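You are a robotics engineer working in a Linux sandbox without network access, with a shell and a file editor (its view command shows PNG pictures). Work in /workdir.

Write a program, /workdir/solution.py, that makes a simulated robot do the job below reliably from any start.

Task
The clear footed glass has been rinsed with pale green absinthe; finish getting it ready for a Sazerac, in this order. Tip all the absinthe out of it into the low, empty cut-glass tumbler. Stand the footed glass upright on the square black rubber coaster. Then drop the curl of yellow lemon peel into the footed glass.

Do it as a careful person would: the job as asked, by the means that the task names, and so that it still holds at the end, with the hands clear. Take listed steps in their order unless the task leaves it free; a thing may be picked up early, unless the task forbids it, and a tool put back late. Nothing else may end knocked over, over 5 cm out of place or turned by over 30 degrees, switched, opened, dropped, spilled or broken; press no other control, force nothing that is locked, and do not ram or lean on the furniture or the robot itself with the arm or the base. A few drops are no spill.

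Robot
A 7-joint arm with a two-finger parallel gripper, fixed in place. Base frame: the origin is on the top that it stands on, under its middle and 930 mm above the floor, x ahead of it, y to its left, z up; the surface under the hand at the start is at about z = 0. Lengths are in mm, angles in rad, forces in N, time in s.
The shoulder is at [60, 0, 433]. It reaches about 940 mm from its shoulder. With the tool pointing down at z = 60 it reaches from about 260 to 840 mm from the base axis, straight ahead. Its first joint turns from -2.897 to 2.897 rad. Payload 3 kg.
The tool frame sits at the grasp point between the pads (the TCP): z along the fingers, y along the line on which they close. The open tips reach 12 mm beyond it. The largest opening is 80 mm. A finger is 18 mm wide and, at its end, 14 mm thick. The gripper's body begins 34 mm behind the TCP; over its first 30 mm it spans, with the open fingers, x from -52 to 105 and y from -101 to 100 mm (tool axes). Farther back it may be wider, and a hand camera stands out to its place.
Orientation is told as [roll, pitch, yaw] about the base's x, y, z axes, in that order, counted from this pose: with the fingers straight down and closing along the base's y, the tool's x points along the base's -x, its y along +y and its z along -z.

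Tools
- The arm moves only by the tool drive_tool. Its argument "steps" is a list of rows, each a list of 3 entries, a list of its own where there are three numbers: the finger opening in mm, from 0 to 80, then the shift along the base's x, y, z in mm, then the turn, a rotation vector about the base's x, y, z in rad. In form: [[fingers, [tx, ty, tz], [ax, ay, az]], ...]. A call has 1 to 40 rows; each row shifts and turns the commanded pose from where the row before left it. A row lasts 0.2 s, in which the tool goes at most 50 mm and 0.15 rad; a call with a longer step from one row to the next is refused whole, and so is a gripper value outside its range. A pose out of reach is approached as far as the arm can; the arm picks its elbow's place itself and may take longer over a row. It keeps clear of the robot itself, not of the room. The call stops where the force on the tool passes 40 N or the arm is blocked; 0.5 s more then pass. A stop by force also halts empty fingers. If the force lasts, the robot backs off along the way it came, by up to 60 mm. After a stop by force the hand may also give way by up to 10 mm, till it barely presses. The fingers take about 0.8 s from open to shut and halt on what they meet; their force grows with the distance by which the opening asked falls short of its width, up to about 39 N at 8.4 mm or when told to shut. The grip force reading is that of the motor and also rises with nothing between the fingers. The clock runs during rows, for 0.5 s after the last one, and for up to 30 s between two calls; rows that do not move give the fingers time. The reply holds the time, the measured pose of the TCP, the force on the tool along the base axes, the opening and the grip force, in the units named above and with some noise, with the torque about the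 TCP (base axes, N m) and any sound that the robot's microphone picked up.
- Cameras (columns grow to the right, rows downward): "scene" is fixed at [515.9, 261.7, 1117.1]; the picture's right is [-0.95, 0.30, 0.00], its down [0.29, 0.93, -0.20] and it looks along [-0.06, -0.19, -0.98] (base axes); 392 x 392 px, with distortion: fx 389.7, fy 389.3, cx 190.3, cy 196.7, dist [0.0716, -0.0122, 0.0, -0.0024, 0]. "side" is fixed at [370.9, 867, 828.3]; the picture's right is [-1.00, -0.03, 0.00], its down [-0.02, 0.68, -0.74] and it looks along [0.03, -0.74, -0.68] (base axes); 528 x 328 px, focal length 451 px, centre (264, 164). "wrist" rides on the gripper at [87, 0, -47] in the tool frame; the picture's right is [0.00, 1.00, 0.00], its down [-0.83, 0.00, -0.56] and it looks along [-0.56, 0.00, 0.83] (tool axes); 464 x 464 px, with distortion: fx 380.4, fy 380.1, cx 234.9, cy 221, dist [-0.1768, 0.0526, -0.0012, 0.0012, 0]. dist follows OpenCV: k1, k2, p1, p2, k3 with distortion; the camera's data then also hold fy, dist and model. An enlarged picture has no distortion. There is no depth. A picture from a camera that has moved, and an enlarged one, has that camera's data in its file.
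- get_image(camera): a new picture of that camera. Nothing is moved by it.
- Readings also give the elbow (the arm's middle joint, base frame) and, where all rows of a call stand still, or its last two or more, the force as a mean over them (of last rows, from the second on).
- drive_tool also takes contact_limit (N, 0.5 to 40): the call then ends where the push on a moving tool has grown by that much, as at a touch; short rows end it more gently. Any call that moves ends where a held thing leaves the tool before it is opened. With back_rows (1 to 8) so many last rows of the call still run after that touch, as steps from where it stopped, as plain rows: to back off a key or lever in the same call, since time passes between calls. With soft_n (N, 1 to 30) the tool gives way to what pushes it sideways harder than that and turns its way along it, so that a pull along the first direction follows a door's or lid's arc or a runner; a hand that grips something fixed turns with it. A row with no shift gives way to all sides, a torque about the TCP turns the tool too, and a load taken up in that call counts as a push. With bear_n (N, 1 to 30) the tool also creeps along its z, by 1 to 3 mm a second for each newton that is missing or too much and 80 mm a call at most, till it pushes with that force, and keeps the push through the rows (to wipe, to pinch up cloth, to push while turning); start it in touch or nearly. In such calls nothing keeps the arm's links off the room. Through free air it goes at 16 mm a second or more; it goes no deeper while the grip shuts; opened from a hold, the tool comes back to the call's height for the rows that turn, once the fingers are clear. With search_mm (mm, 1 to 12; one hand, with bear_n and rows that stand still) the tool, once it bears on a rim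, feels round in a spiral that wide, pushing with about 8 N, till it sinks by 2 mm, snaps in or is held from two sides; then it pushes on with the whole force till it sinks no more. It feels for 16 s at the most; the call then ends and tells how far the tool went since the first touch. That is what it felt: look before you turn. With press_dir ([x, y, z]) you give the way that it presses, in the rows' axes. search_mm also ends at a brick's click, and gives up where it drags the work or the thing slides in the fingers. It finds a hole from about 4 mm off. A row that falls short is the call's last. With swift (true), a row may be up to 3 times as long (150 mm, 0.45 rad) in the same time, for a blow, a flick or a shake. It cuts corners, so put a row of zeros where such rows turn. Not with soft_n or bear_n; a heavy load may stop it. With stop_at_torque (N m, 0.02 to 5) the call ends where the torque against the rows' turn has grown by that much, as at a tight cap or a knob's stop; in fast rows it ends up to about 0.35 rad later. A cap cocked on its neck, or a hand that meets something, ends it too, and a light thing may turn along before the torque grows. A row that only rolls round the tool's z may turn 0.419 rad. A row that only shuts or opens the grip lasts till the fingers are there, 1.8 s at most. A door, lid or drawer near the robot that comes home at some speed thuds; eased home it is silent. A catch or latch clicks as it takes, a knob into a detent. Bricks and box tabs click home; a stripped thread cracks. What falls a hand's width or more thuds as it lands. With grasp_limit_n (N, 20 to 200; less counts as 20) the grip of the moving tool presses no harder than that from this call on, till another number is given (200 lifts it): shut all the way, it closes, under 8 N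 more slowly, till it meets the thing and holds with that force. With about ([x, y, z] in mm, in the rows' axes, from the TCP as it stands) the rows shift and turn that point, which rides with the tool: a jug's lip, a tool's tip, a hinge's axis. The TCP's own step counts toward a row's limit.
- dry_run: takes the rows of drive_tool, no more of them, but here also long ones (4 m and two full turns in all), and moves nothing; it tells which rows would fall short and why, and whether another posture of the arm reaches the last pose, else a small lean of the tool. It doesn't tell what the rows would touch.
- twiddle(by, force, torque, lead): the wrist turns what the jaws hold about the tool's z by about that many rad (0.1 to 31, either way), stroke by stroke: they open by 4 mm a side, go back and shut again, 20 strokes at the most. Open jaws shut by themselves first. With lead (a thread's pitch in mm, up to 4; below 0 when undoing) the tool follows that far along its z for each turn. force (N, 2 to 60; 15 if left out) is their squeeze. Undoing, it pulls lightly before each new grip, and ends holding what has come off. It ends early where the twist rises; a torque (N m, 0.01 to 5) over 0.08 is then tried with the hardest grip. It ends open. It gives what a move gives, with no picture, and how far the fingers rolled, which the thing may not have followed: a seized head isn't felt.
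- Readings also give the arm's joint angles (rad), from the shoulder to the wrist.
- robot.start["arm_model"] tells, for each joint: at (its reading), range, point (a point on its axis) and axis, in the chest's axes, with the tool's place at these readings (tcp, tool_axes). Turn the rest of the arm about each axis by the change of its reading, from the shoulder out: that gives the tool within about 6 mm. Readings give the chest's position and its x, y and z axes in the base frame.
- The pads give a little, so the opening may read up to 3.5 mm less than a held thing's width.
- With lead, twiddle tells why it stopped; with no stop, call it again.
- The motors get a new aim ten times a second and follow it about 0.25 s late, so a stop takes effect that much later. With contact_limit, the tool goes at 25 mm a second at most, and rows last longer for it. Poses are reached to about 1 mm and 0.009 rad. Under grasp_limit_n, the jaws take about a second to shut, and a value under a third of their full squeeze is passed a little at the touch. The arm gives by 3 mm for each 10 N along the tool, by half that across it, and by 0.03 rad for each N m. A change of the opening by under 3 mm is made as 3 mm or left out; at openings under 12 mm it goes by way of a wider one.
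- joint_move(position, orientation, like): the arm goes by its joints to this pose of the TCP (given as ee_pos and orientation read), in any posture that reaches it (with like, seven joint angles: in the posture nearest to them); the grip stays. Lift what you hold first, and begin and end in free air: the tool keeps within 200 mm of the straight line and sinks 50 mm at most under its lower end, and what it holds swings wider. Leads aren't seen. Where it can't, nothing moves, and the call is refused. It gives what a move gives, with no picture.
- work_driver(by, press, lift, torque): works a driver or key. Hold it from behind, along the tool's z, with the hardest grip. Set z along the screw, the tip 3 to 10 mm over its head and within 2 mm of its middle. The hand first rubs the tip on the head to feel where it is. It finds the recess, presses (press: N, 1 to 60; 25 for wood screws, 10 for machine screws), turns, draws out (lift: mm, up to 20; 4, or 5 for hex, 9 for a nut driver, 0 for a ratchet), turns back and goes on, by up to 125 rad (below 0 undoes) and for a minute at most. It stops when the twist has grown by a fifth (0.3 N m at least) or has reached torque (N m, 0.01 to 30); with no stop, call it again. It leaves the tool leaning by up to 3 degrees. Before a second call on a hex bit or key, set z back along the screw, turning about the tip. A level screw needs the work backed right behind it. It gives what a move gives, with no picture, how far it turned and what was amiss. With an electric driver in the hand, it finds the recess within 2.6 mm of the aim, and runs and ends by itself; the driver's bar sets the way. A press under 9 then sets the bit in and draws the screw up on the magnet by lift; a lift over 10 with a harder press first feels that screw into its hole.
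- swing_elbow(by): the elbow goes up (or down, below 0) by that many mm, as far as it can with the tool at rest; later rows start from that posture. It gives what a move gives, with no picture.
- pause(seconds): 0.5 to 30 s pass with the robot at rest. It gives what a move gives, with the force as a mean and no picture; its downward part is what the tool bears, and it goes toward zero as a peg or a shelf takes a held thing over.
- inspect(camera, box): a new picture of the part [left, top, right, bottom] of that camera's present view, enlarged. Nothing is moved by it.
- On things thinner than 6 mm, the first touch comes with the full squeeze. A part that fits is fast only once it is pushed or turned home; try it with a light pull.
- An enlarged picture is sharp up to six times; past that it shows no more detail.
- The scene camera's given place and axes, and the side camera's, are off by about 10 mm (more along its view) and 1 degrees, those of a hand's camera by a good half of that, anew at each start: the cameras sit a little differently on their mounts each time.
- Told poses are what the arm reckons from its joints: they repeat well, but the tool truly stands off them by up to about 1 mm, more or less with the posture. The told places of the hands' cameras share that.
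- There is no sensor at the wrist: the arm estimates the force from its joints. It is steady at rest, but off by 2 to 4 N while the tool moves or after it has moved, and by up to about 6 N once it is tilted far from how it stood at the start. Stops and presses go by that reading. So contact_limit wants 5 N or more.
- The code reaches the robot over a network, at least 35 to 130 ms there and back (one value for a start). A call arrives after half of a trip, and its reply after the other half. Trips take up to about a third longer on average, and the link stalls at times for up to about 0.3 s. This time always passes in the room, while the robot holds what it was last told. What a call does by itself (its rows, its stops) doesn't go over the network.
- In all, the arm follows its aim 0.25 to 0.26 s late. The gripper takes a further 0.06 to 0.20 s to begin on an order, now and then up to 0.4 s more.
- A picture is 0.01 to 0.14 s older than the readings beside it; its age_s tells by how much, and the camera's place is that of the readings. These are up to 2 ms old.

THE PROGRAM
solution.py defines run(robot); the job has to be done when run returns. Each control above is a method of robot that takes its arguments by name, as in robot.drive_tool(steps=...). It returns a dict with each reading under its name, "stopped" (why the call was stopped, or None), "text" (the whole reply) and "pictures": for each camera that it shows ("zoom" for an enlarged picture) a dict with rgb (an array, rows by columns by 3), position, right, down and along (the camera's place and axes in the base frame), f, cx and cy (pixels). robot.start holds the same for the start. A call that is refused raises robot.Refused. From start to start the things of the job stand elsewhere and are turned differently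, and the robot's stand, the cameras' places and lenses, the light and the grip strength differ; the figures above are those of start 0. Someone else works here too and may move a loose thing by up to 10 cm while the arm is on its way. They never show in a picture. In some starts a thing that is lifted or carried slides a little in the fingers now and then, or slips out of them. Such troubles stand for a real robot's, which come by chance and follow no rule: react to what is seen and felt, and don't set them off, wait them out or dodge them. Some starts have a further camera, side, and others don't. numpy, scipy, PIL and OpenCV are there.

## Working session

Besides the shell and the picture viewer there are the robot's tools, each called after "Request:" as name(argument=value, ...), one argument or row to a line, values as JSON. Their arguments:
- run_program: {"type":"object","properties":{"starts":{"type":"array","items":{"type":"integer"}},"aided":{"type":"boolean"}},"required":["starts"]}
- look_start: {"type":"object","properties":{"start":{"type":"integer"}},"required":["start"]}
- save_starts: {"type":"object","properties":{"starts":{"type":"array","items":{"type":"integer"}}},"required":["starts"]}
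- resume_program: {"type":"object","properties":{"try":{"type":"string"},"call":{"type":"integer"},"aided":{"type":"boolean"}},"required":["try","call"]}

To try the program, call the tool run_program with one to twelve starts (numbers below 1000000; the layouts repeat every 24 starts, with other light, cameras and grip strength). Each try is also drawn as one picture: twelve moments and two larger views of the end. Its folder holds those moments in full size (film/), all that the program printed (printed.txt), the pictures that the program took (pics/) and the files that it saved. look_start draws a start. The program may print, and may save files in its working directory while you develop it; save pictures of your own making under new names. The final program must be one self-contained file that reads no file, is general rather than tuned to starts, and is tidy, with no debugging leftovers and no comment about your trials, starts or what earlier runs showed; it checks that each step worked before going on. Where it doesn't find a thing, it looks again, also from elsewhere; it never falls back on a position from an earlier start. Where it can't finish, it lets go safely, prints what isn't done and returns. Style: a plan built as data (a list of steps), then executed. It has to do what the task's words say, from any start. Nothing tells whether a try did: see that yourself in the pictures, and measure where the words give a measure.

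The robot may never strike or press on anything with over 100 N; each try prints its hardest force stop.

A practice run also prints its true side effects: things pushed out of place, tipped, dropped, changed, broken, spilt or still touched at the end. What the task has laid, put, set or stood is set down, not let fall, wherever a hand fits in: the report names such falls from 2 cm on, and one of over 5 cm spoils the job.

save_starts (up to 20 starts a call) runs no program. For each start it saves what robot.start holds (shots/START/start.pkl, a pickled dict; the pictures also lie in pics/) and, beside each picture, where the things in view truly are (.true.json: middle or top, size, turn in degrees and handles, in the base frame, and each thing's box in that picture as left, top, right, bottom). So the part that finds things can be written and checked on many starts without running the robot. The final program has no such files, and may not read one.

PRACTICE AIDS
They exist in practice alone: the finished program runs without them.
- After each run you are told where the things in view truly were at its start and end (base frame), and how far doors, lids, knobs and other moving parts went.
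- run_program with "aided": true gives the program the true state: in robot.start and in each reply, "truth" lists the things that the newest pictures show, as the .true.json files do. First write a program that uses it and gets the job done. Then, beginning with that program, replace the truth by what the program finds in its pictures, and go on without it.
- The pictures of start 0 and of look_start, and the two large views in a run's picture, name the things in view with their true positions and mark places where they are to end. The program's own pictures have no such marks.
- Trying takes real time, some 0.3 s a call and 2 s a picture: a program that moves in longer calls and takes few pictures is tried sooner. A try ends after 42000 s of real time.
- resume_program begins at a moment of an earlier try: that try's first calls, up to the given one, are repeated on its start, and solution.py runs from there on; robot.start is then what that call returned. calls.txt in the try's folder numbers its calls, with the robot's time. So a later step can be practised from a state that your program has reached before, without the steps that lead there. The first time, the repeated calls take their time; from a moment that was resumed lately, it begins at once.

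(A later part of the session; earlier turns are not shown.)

View /workdir/pics/m.png

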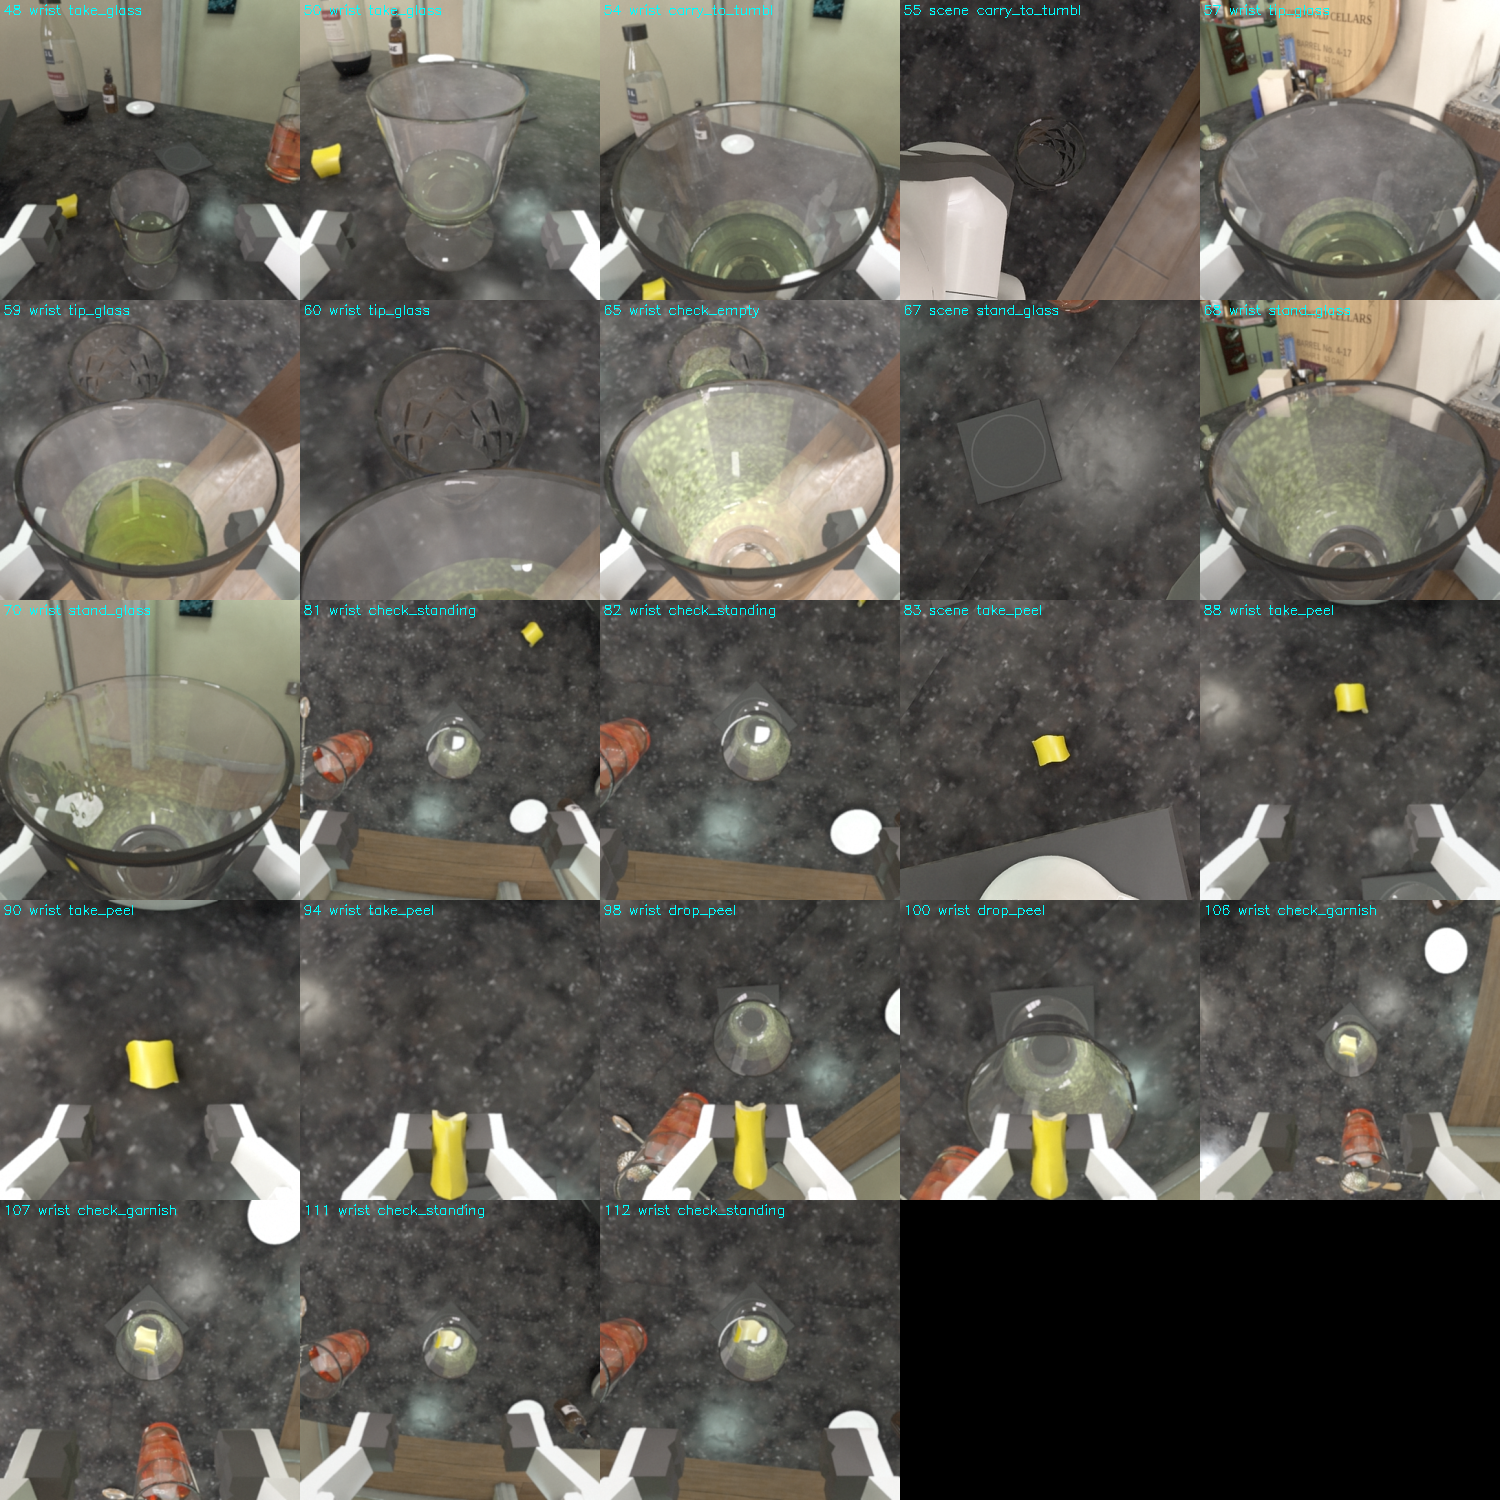

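```bash
cd /workdir; ls; ls dev; wc -l dev/*.py; cat dev/vis.py
```

```text
dev
pics
runs
shots
solution.py
start0
summ.py
__pycache__
arm.py
body.py
collect1.py
data.py
dev_solution.py
ed.py
exp_peel.py
grips.py
hx.py
job.py
kin.py
logged.py
mont.py
old1
plan.py
rec.py
rim.py
room.py
sc.sh
show.py
sq.py
t1.py
t2.py
t_map.py
t_rim.py
t_rim2.py
tplan.py
vis.py
  229 dev/arm.py
  179 dev/body.py
   30 dev/collect1.py
   15 dev/data.py
    3 dev/dev_solution.py
    4 dev/ed.py
   20 dev/exp_peel.py
   17 dev/grips.py
   45 dev/hx.py
  395 dev/job.py
   45 dev/kin.py
   36 dev/logged.py
   12 dev/mont.py
  273 dev/plan.py
   16 dev/rec.py
   11 dev/rim.py
   22 dev/room.py
   11 dev/show.py
   41 dev/sq.py
   13 dev/t1.py
   20 dev/t2.py
   16 dev/t_map.py
   36 dev/t_rim.py
   14 dev/t_rim2.py
   26 dev/tplan.py
  365 dev/vis.py
 1894 total
from collections import namedtuple

import cv2
import numpy as np
from scipy import ndimage, optimize
from scipy.spatial.transform import Rotation as Rot


# The ring by which a thing is found (its height, its radii, the votes it needs) and the cylinder that holds the thing.
Thing = namedtuple("Thing", "name level inner outer votes radius top")
GLASS = Thing("footed glass", 117.0, 36.0, 38.6, 0.5, 38.5, 120.0)
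TUMBLER = Thing("tumbler", 82.0, 33.8, 37.0, 0.38, 38.0, 83.0)
COASTER = Thing("coaster", 4.0, 35.5, 37.5, 0.38, 50.0, 4.0)
PEEL = Thing("lemon peel", 13.0, 0.0, 0.0, 0.0, 20.0, 21.0)
MIXER = Thing("mixing glass", 148.0, 39.5, 42.5, 0.45, 43.0, 149.0)
COASTER_HALF = 44.0


def blur(image, sigma):
    return cv2.GaussianBlur(image, (0, 0), sigma)


class Grid:
    """A level square of cells; rows go with y, columns with x."""

    def __init__(self, centre, half, cell):
        self.cell, self.size = cell, 2 * int(half / cell) + 1
        self.centre = np.asarray(centre, float)[:2]
        self.corner = self.centre - cell * (self.size // 2)

    def place(self, column, row):
        return self.corner + self.cell * np.stack([column, row], -1)

    def points(self, z):
        xy = self.place(*np.meshgrid(np.arange(self.size), np.arange(self.size)))
        return np.dstack([xy, np.full(xy.shape[:2], z)]).astype(np.float32)

    def distance(self, xy):
        return np.linalg.norm(self.points(0)[..., :2] - np.asarray(xy)[:2], axis=-1)


class Picture:
    """A picture with its camera model; `mount` corrects the camera's told place and axes."""

    def __init__(self, data, mount):
        self.rgb, self.mount = np.asarray(data["rgb"]), mount
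        self.told_place = np.array(data["position"], float)
        self.told_axes = Rot.from_matrix(np.array([data["right"], data["down"], data["along"]]).T).as_matrix()
        self.focal = np.array([data["f"], data.get("fy", data["f"])], float)
        self.centre = np.array([data["cx"], data["cy"]], float) - 0.5
        self.dist = np.array(data.get("dist", np.zeros(5)), float)
        self.free = np.ones(self.rgb.shape[:2], np.uint8)

    def hide(self, centres, radii):
        """Marks what lies behind these spheres as not seen."""
        place, axes = self.pose()
        for pixel, depth, radius in zip(self.project(centres)[0], (centres - place) @ axes[:, 2], radii):
            if depth > 3.2 * radius:
                cv2.circle(self.free, tuple(map(int, pixel)), int(1.15 * radius * self.focal[0] / depth) + 1, 0, -1)
        return self

    def pose(self, mount=None):
        mount = self.mount if mount is None else mount
        return self.told_place + self.told_axes @ mount[:3], self.told_axes @ Rot.from_rotvec(mount[3:]).as_matrix()

    def project(self, points):
        """Pixels of base-frame points, and whether they are in the picture."""
        place, axes = self.pose()
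        local = (points - place.astype(points.dtype)) @ axes.astype(points.dtype)
        depth = np.maximum(local[..., 2], 1.0)
        x, y = np.clip(local[..., 0] / depth, -1, 1), np.clip(local[..., 1] / depth, -1, 1)
        if self.dist.any():
            k1, k2, p1, p2, k3 = map(float, self.dist)
            r = x * x + y * y
            gain = 1 + r * (k1 + r * (k2 + r * k3))
            x, y = x * gain + 2 * p1 * x * y + p2 * (r + 2 * x * x), y * gain + p1 * (r + 2 * y * y) + 2 * p2 * x * y
        u, v = x * self.focal[0] + self.centre[0], y * self.focal[1] + self.centre[1]
        height, width = self.rgb.shape[:2]
        inside = (local[..., 2] > 1) & (u >= 0) & (v >= 0) & (u <= width - 1) & (v <= height - 1)
        return np.stack([u, v], -1).astype(np.float32), inside

    def on_level(self, pixels, z):
        """Where the rays of these pixels meet the height z (for pictures with no distortion)."""
        place, axes = self.pose()
        flat = (np.asarray(pixels, float) - self.centre) / self.focal
        rays = np.concatenate([flat, np.ones_like(flat[..., :1])], -1) @ axes.T
        return place + rays * (z - place[2]) / rays[..., 2:]

    def sample(self, points):
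        """Colours seen toward an array of points, and where they are valid."""
        pixels, inside = self.project(points)
        colour = cv2.remap(self.rgb.astype(np.float32), pixels, None, cv2.INTER_CUBIC, borderMode=cv2.BORDER_REPLICATE)
        return colour, inside & (cv2.remap(self.free, pixels, None, cv2.INTER_NEAREST) > 0)


def speckle(picture, grid):
    """The counter's fine pattern as this picture shows it, with light and contrast evened out."""
    colour, valid = picture.sample(grid.points(0))
    grey = np.log(np.maximum(colour.mean(2), 0) + 20)
    band = blur(grey, 1.0) - blur(grey, 4.0)
    return band * valid, valid


def match_patches(first, second, reach, half=14, pitch=22):
    """Cells of one plan view, and where the same patch of pattern lies in another."""
    (a, valid_a), (b, valid_b) = first, second
    size = 2 * half + 1
    usable = ndimage.minimum_filter(valid_a & valid_b, size + 2)
    edge, pairs = half + reach, []
    for row in range(edge, a.shape[0] - edge, pitch):
        for column in range(edge, a.shape[1] - edge, pitch):
            if not usable[row, column]:
                continue
            patch = a[row - half:row + half + 1, column - half:column + half + 1]
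            score = cv2.matchTemplate(b[row - edge:row + edge + 1, column - edge:column + edge + 1], patch, cv2.TM_CCOEFF_NORMED)
            _, best, _, (x, y) = cv2.minMaxLoc(score)
            if best > 0.7 and 0 < x < 2 * reach and 0 < y < 2 * reach:
                dx, dy = peak_offset(score[y, x - 1:x + 2]), peak_offset(score[y - 1:y + 2, x])
                pairs.append([column, row, column + x - reach + dx, row + y - reach + dy])
    return np.array(pairs).reshape(-1, 4)


def peak_offset(three):
    return 0.5 * (three[0] - three[2]) / min(three[0] - 2 * three[1] + three[2], -1e-9)


def calibrate(pictures, centre):
    """Corrects the cameras' mounts so that all pictures agree on the counter's pattern."""
    grid = Grid(centre, 650, 1.4)
    mounts = list({id(p.mount): p.mount for p in pictures}.values())
    slot = [next(k for k, m in enumerate(mounts) if m is p.mount) for p in pictures]
    for reach, tolerance in ((32, 3.0), (4, 0.4)):
        plans = [speckle(p, grid) for p in pictures]
        links = []
        for i in range(len(pictures)):
            for j in range(i):
                found = match_patches(plans[i], plans[j], reach)
                if len(found) < 8:
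                    continue
                ends = [grid.place(*found[:, k:k + 2].T) for k in (0, 2)]
                _, keep = cv2.findHomography(ends[0], ends[1], cv2.RANSAC, 1.0)
                if keep is None or keep.sum() < 8:
                    continue
                rays = []
                for k, xy in zip((i, j), ends):
                    place, axes = pictures[k].pose()
                    xy = xy[keep[:, 0] > 0]
                    rays.append((np.c_[xy, np.zeros(len(xy))] - place) @ axes)
                links.append((i, j, *rays))

        def ground(k, rays, x):
            place, axes = pictures[k].pose(x[slot[k]])
            rays = rays @ axes.T
            return place[:2] - rays[:, :2] * place[2] / rays[:, 2:]

        def errors(x):
            x = x.reshape(-1, 6)
            gaps = [(ground(i, a, x) - ground(j, b, x)).ravel() for i, j, a, b in links]
            return np.concatenate(gaps + [(x / [10, 10, 10, 0.02, 0.02, 0.02]).ravel()])

        scale = np.tile([1, 1, 1, 0.002, 0.002, 0.002], len(mounts))
        fit = optimize.least_squares(errors, np.ravel(mounts), loss="soft_l1", f_scale=tolerance, x_scale=scale)
        for mount, value in zip(mounts, fit.x.reshape(-1, 6)):
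            mount[:] = value


def join_tiles(tiles, whole):
    """One large picture from enlarged parts of a fixed camera's view, all exposed like the whole view."""
    f = float(np.mean([t["f"] for t in tiles]))
    boxes = np.array([(np.r_[0, 0, t["rgb"].shape[1::-1]] - [t["cx"], t["cy"]] * 2) * f / t["f"] for t in tiles])
    low, high = boxes[:, :2].min(0), boxes[:, 2:].max(0)
    size = tuple(int(n) for n in high - low)
    rgb = np.zeros((size[1], size[0], 3), np.uint8)
    for tile, box in zip(tiles, boxes):
        part = Picture(tile, whole.mount)
        spots = np.dstack(np.meshgrid(*(np.linspace(4, n - 5, 60) for n in part.rgb.shape[1::-1])))
        points = part.on_level(spots, 0)
        gain = np.median((whole.sample(points)[0] + 1) / (part.sample(points)[0] + 1), (0, 1))
        k = f / tile["f"]
        warp = np.c_[k * np.eye(2), box[:2] - low + 0.5 * k - 0.5]
        inside = cv2.warpAffine(np.ones(part.rgb.shape[:2], np.uint8), warp, size, flags=cv2.INTER_NEAREST) > 0
        moved = cv2.warpAffine(part.rgb, warp, size, flags=cv2.INTER_CUBIC, borderMode=cv2.BORDER_REPLICATE)
        rgb[inside] = np.clip(moved[inside] * gain + 0.5, 0, 255)
    return Picture(dict(tiles[0], rgb=rgb, f=f, cx=-low[0], cy=-low[1]), whole.mount)


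def line_field(colour, valid, smooth):
    """Direction of fine lines as a complex number of twice the angle; its size is how line-like a spot is."""
    image = blur(np.log(np.maximum(colour, 0) + 25), 0.8)
    gx, gy = cv2.Sobel(image, -1, 1, 0), cv2.Sobel(image, -1, 0, 1)
    xx, yy, xy = (blur((a * b).sum(2), smooth) for a, b in ((gx, gx), (gy, gy), (gx, gy)))
    valid = ndimage.minimum_filter(valid, 7)
    floor = np.median((xx + yy)[valid]) if valid.any() else 1.0
    return (xx - yy + 2j * xy) / (xx + yy + 0.5 * floor + 1e-9) * valid


def correlate(field, kernel):
    """For each cell, the sum of the field round it, weighted by the kernel; both may be complex."""
    return sum(cv2.filter2D(np.float32(part(field)).copy(), -1, np.float32(part(kernel)).copy(), borderType=cv2.BORDER_CONSTANT)
               for part in (np.real, np.imag))


def ring_votes(field, cell, inner, outer):
    """For each cell, how well the lines round it follow a ring: 1 at best, about 0 for none."""
    reach = int(outer / cell) + 2
    y, x = np.mgrid[-reach:reach + 1, -reach:reach + 1] * cell
    radius = np.hypot(x, y)
    band = np.clip(np.minimum(radius - inner, outer - radius) / cell + 0.5, 0, 1)
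    return correlate(field, band * np.exp(2j * np.arctan2(y, x)) / band.sum())


def tones(rgb):
    """Brightness, redness and yellowness, on a log scale."""
    log = np.log(np.maximum(rgb, 0) + 10)
    return np.stack([log.mean(-1), log[..., 0] - log[..., 1], log[..., 1] - log[..., 2]], -1)


def counter_tone(picture):
    """The tones of the counter, which is the darkest wide surface in view."""
    small = tones(cv2.resize(picture.rgb, (60, 60), interpolation=cv2.INTER_AREA).astype(np.float32))
    return np.median(small[small[..., 0] <= np.percentile(small[..., 0], 35)], 0)


def disc(radius):
    return cv2.getStructuringElement(cv2.MORPH_ELLIPSE, (2 * int(radius) + 1,) * 2)


def wide_parts(mask, radius):
    return cv2.morphologyEx(mask.astype(np.uint8), cv2.MORPH_OPEN, disc(radius)) > 0


def bare_cells(pictures, grid):
    """For each picture, the cells toward which it sees nothing but the counter or the floor."""
    stony, floors, patterns = [], [], []
    for picture in pictures:
        colour, valid = picture.sample(grid.points(0))
        light, red, yellow = np.moveaxis(tones(blur(colour, 2)) - counter_tone(picture), -1, 0)
        around = cv2.resize(ndimage.median_filter(light[::8, ::8], 13), light.shape)
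        stony.append(valid & (light < 1.0) & (light - around < 0.42) & (np.abs(red) < 0.09) & (np.abs(yellow) < 0.09))
        wooden = valid & (red > 0.07) & (red < 0.33) & (yellow > 0.5 * red) & (yellow < 1.7 * red) & (light < 1.3)
        floors.append(wide_parts(blur(wooden.astype(np.float32), 3) > 0.6, 45 / grid.cell))
        band = speckle(picture, grid)[0]
        patterns.append(band / np.sqrt(blur(band * band, 4) + 1e-6))
    bare = []
    for i, picture in enumerate(pictures):
        matched, compared = np.zeros((2, grid.size, grid.size), bool)
        for j, other in enumerate(pictures):
            if min(picture.focal[0] / picture.told_place[2], other.focal[0] / other.told_place[2]) > 0.6 and i != j:
                compared |= stony[j]
                matched |= stony[j] & (blur(patterns[i] * patterns[j], 4) > 0.62)
        bare.append(stony[i] & matched | wide_parts(stony[i] & (matched | ~compared), 30 / grid.cell) | floors[i])
    return bare


def carve(pictures, grid, ceiling):
    """For each cell, the lowest height at which some picture looks through it onto bare ground."""
    ground = Grid(grid.centre, grid.cell * grid.size / 2, 1.5)
    heights = np.full((grid.size, grid.size), ceiling, np.float32)
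    for picture, bare in zip(pictures, bare_cells(pictures, ground)):
        eye = picture.pose()[0]
        for z in np.arange(0, ceiling, grid.cell):
            cells = (eye[:2] + (grid.points(0)[..., :2] - eye[:2]) * eye[2] / (eye[2] - z) - ground.corner) / ground.cell
            through = cv2.remap(bare.astype(np.uint8), cells.astype(np.float32), None, cv2.INTER_NEAREST) > 0
            heights[through] = np.minimum(heights[through], z)
    return heights


def looks_like(picture, thing, xy):
    """Whether colour and grain, in a ring's middle and round it, are those of the thing on the counter."""
    grid = Grid(xy, 75, 1.0)
    radius = grid.distance(xy)
    colour, valid = picture.sample(grid.points(0.4 * thing.level))
    middle, around = valid & (radius < 24), valid & (radius > 62)
    if min(middle.sum(), around.sum()) < 300:
        return False
    tone = tones(colour) - counter_tone(picture)
    grain = np.abs(blur(tone[..., 0], 1.0) - blur(tone[..., 0], 4.0))
    if not (-0.25 < np.percentile(tone[around, 0], 30) < 0.45 and 0.015 < np.median(grain[around]) < 0.08):
        return False
    light, red, yellow = np.median(tone[middle], 0)
    smooth = np.median(grain[middle]) < 0.35 * np.median(grain[around])
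    grey = abs(red) < 0.08 and abs(yellow) < 0.08 and yellow - red < 0.1 and light < 0.85
    return {GLASS: yellow - red > 0.12 and red < 0,
            TUMBLER: grey and not smooth,
            COASTER: grey and smooth,
            MIXER: light > 0.5 and (red > 0.12 or light > 1.1)}[thing]


def rings(picture, thing, centre, half):
    """Places within a square where the thing's ring shows, the best first."""
    pixel = np.linalg.norm(np.r_[centre, thing.level] - picture.told_place) / picture.focal[0]
    grid = Grid(centre, half + thing.outer + 10, np.clip(pixel, 0.45, 0.8))
    votes = ring_votes(line_field(*picture.sample(grid.points(thing.level)), 2), grid.cell, thing.inner, thing.outer)
    rows, columns = np.nonzero((votes == ndimage.maximum_filter(votes, 31)) & (votes > thing.votes))
    for row, column in sorted(zip(rows, columns), key=lambda cell: -votes[cell]):
        if np.abs(grid.place(column, row) - grid.centre).max() <= half:
            yield grid.place(column + peak_offset(votes[row, column - 1:column + 2]),
                             row + peak_offset(votes[row - 1:row + 2, column]))


def lemon_yellow(colour, picture):
    """Yellow spots, with the glaring ones next to them."""
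    light, red, yellow = np.moveaxis(tones(colour) - counter_tone(picture), -1, 0)
    sure = (yellow > 0.5) & (red > -0.15) & (red < 0.3 * yellow) & (light > 0.5)
    return ndimage.binary_dilation(wide_parts(sure, 1), iterations=20, mask=sure | (colour[..., :2].min(-1) > 235))


def yellow_patches(picture, level, centre, half):
    """Middles of the lemon-yellow patches that are about as large as the peel, the largest first."""
    grid = Grid(centre, half + 25, 0.8)
    colour, valid = picture.sample(grid.points(level))
    yellow = lemon_yellow(colour, picture) & valid
    labels, count = ndimage.label(cv2.dilate(yellow.astype(np.uint8), disc(14)))
    hulls = [cv2.moments(cv2.convexHull(np.argwhere(yellow & (labels == k + 1))[:, ::-1].astype(np.float32))) for k in range(count)]
    return [grid.place(m["m10"] / m["m00"], m["m01"] / m["m00"]) for m in sorted(hulls, key=lambda m: -m["m00"])
            if 250 < m["m00"] * grid.cell ** 2 < 2200]


def sightings(picture, thing, centre, half):
    """Places within a square where the picture shows the thing's outline, the likeliest first."""
    return yellow_patches(picture, PEEL.level, centre, half) if thing is PEEL else rings(picture, thing, centre, half)


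def covered_coaster(picture, centre, half):
    """The middle of a partly hidden coaster, found by its straight edges and smooth corners, or None."""
    grid = Grid(centre, half + 70, 1.0)
    colour, valid = picture.sample(grid.points(COASTER.top))
    light = tones(colour)[..., 0]
    grain = blur(np.abs(blur(light, 0.7) - blur(light, 2.0)), 1.5) + 1e-6
    smooth = np.clip(-1.5 * np.log2(2 * grain / np.median(grain[valid])), -1, 1) * ndimage.minimum_filter(valid, 5)
    field, votes = line_field(colour, valid, 2), []
    y, x = np.mgrid[-70:71, -70:71]
    for angle in np.radians(np.arange(0, 90, 3)):
        turned = (x + 1j * y) * np.exp(-1j * angle)
        u, v = np.abs(turned.real), np.abs(turned.imag)
        beyond = np.maximum(u, v) - COASTER_HALF
        edge = np.clip(2 - np.abs(beyond), 0, 1)
        inside, around = (beyond < -4) & (np.abs(np.abs(turned) - 36.5) > 4), np.abs(beyond - 10) < 6
        votes.append(correlate(field, edge * np.sign(u - v) * np.exp(2j * angle) / edge.sum())
                     + 2 * np.minimum(correlate(smooth, inside / inside.sum()), 0.1)
                     - 2 * np.maximum(correlate(smooth, around / around.sum()) + 0.1, 0))
    votes = np.max(votes, 0) * (grid.distance(centre) < half)
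    row, column = np.unravel_index(np.argmax(votes), votes.shape)
    covered_coaster.score = votes.max()
    return grid.place(column, row) if votes.max() > 0.25 else None


def share_of(picture, points, test):
    """The share of the points toward which the picture shows a colour that passes the test, hidden or not."""
    colour = picture.sample(points)[0]
    return float(np.mean(test(colour, picture) & picture.project(points)[1]))


def deep_green(colour, picture):
    """Spots with the colour of a pool of absinthe, which is stronger than that of a wet wall."""
    _, red, yellow = np.moveaxis(tones(blur(colour, 1.5)) - counter_tone(picture), -1, 0)
    return (yellow - red > 0.45) & (red < -0.05)


def curl_direction(picture, xy):
    """The direction across the peel's arch in degrees: the one in which its shading changes."""
    grid = Grid(xy, 9, 0.5)
    shade = blur(picture.sample(grid.points(18))[0].sum(-1), 2)
    dy, dx = np.gradient(shade)
    return np.degrees(np.angle(((dx + 1j * dy) ** 2).sum()) / 2)
```

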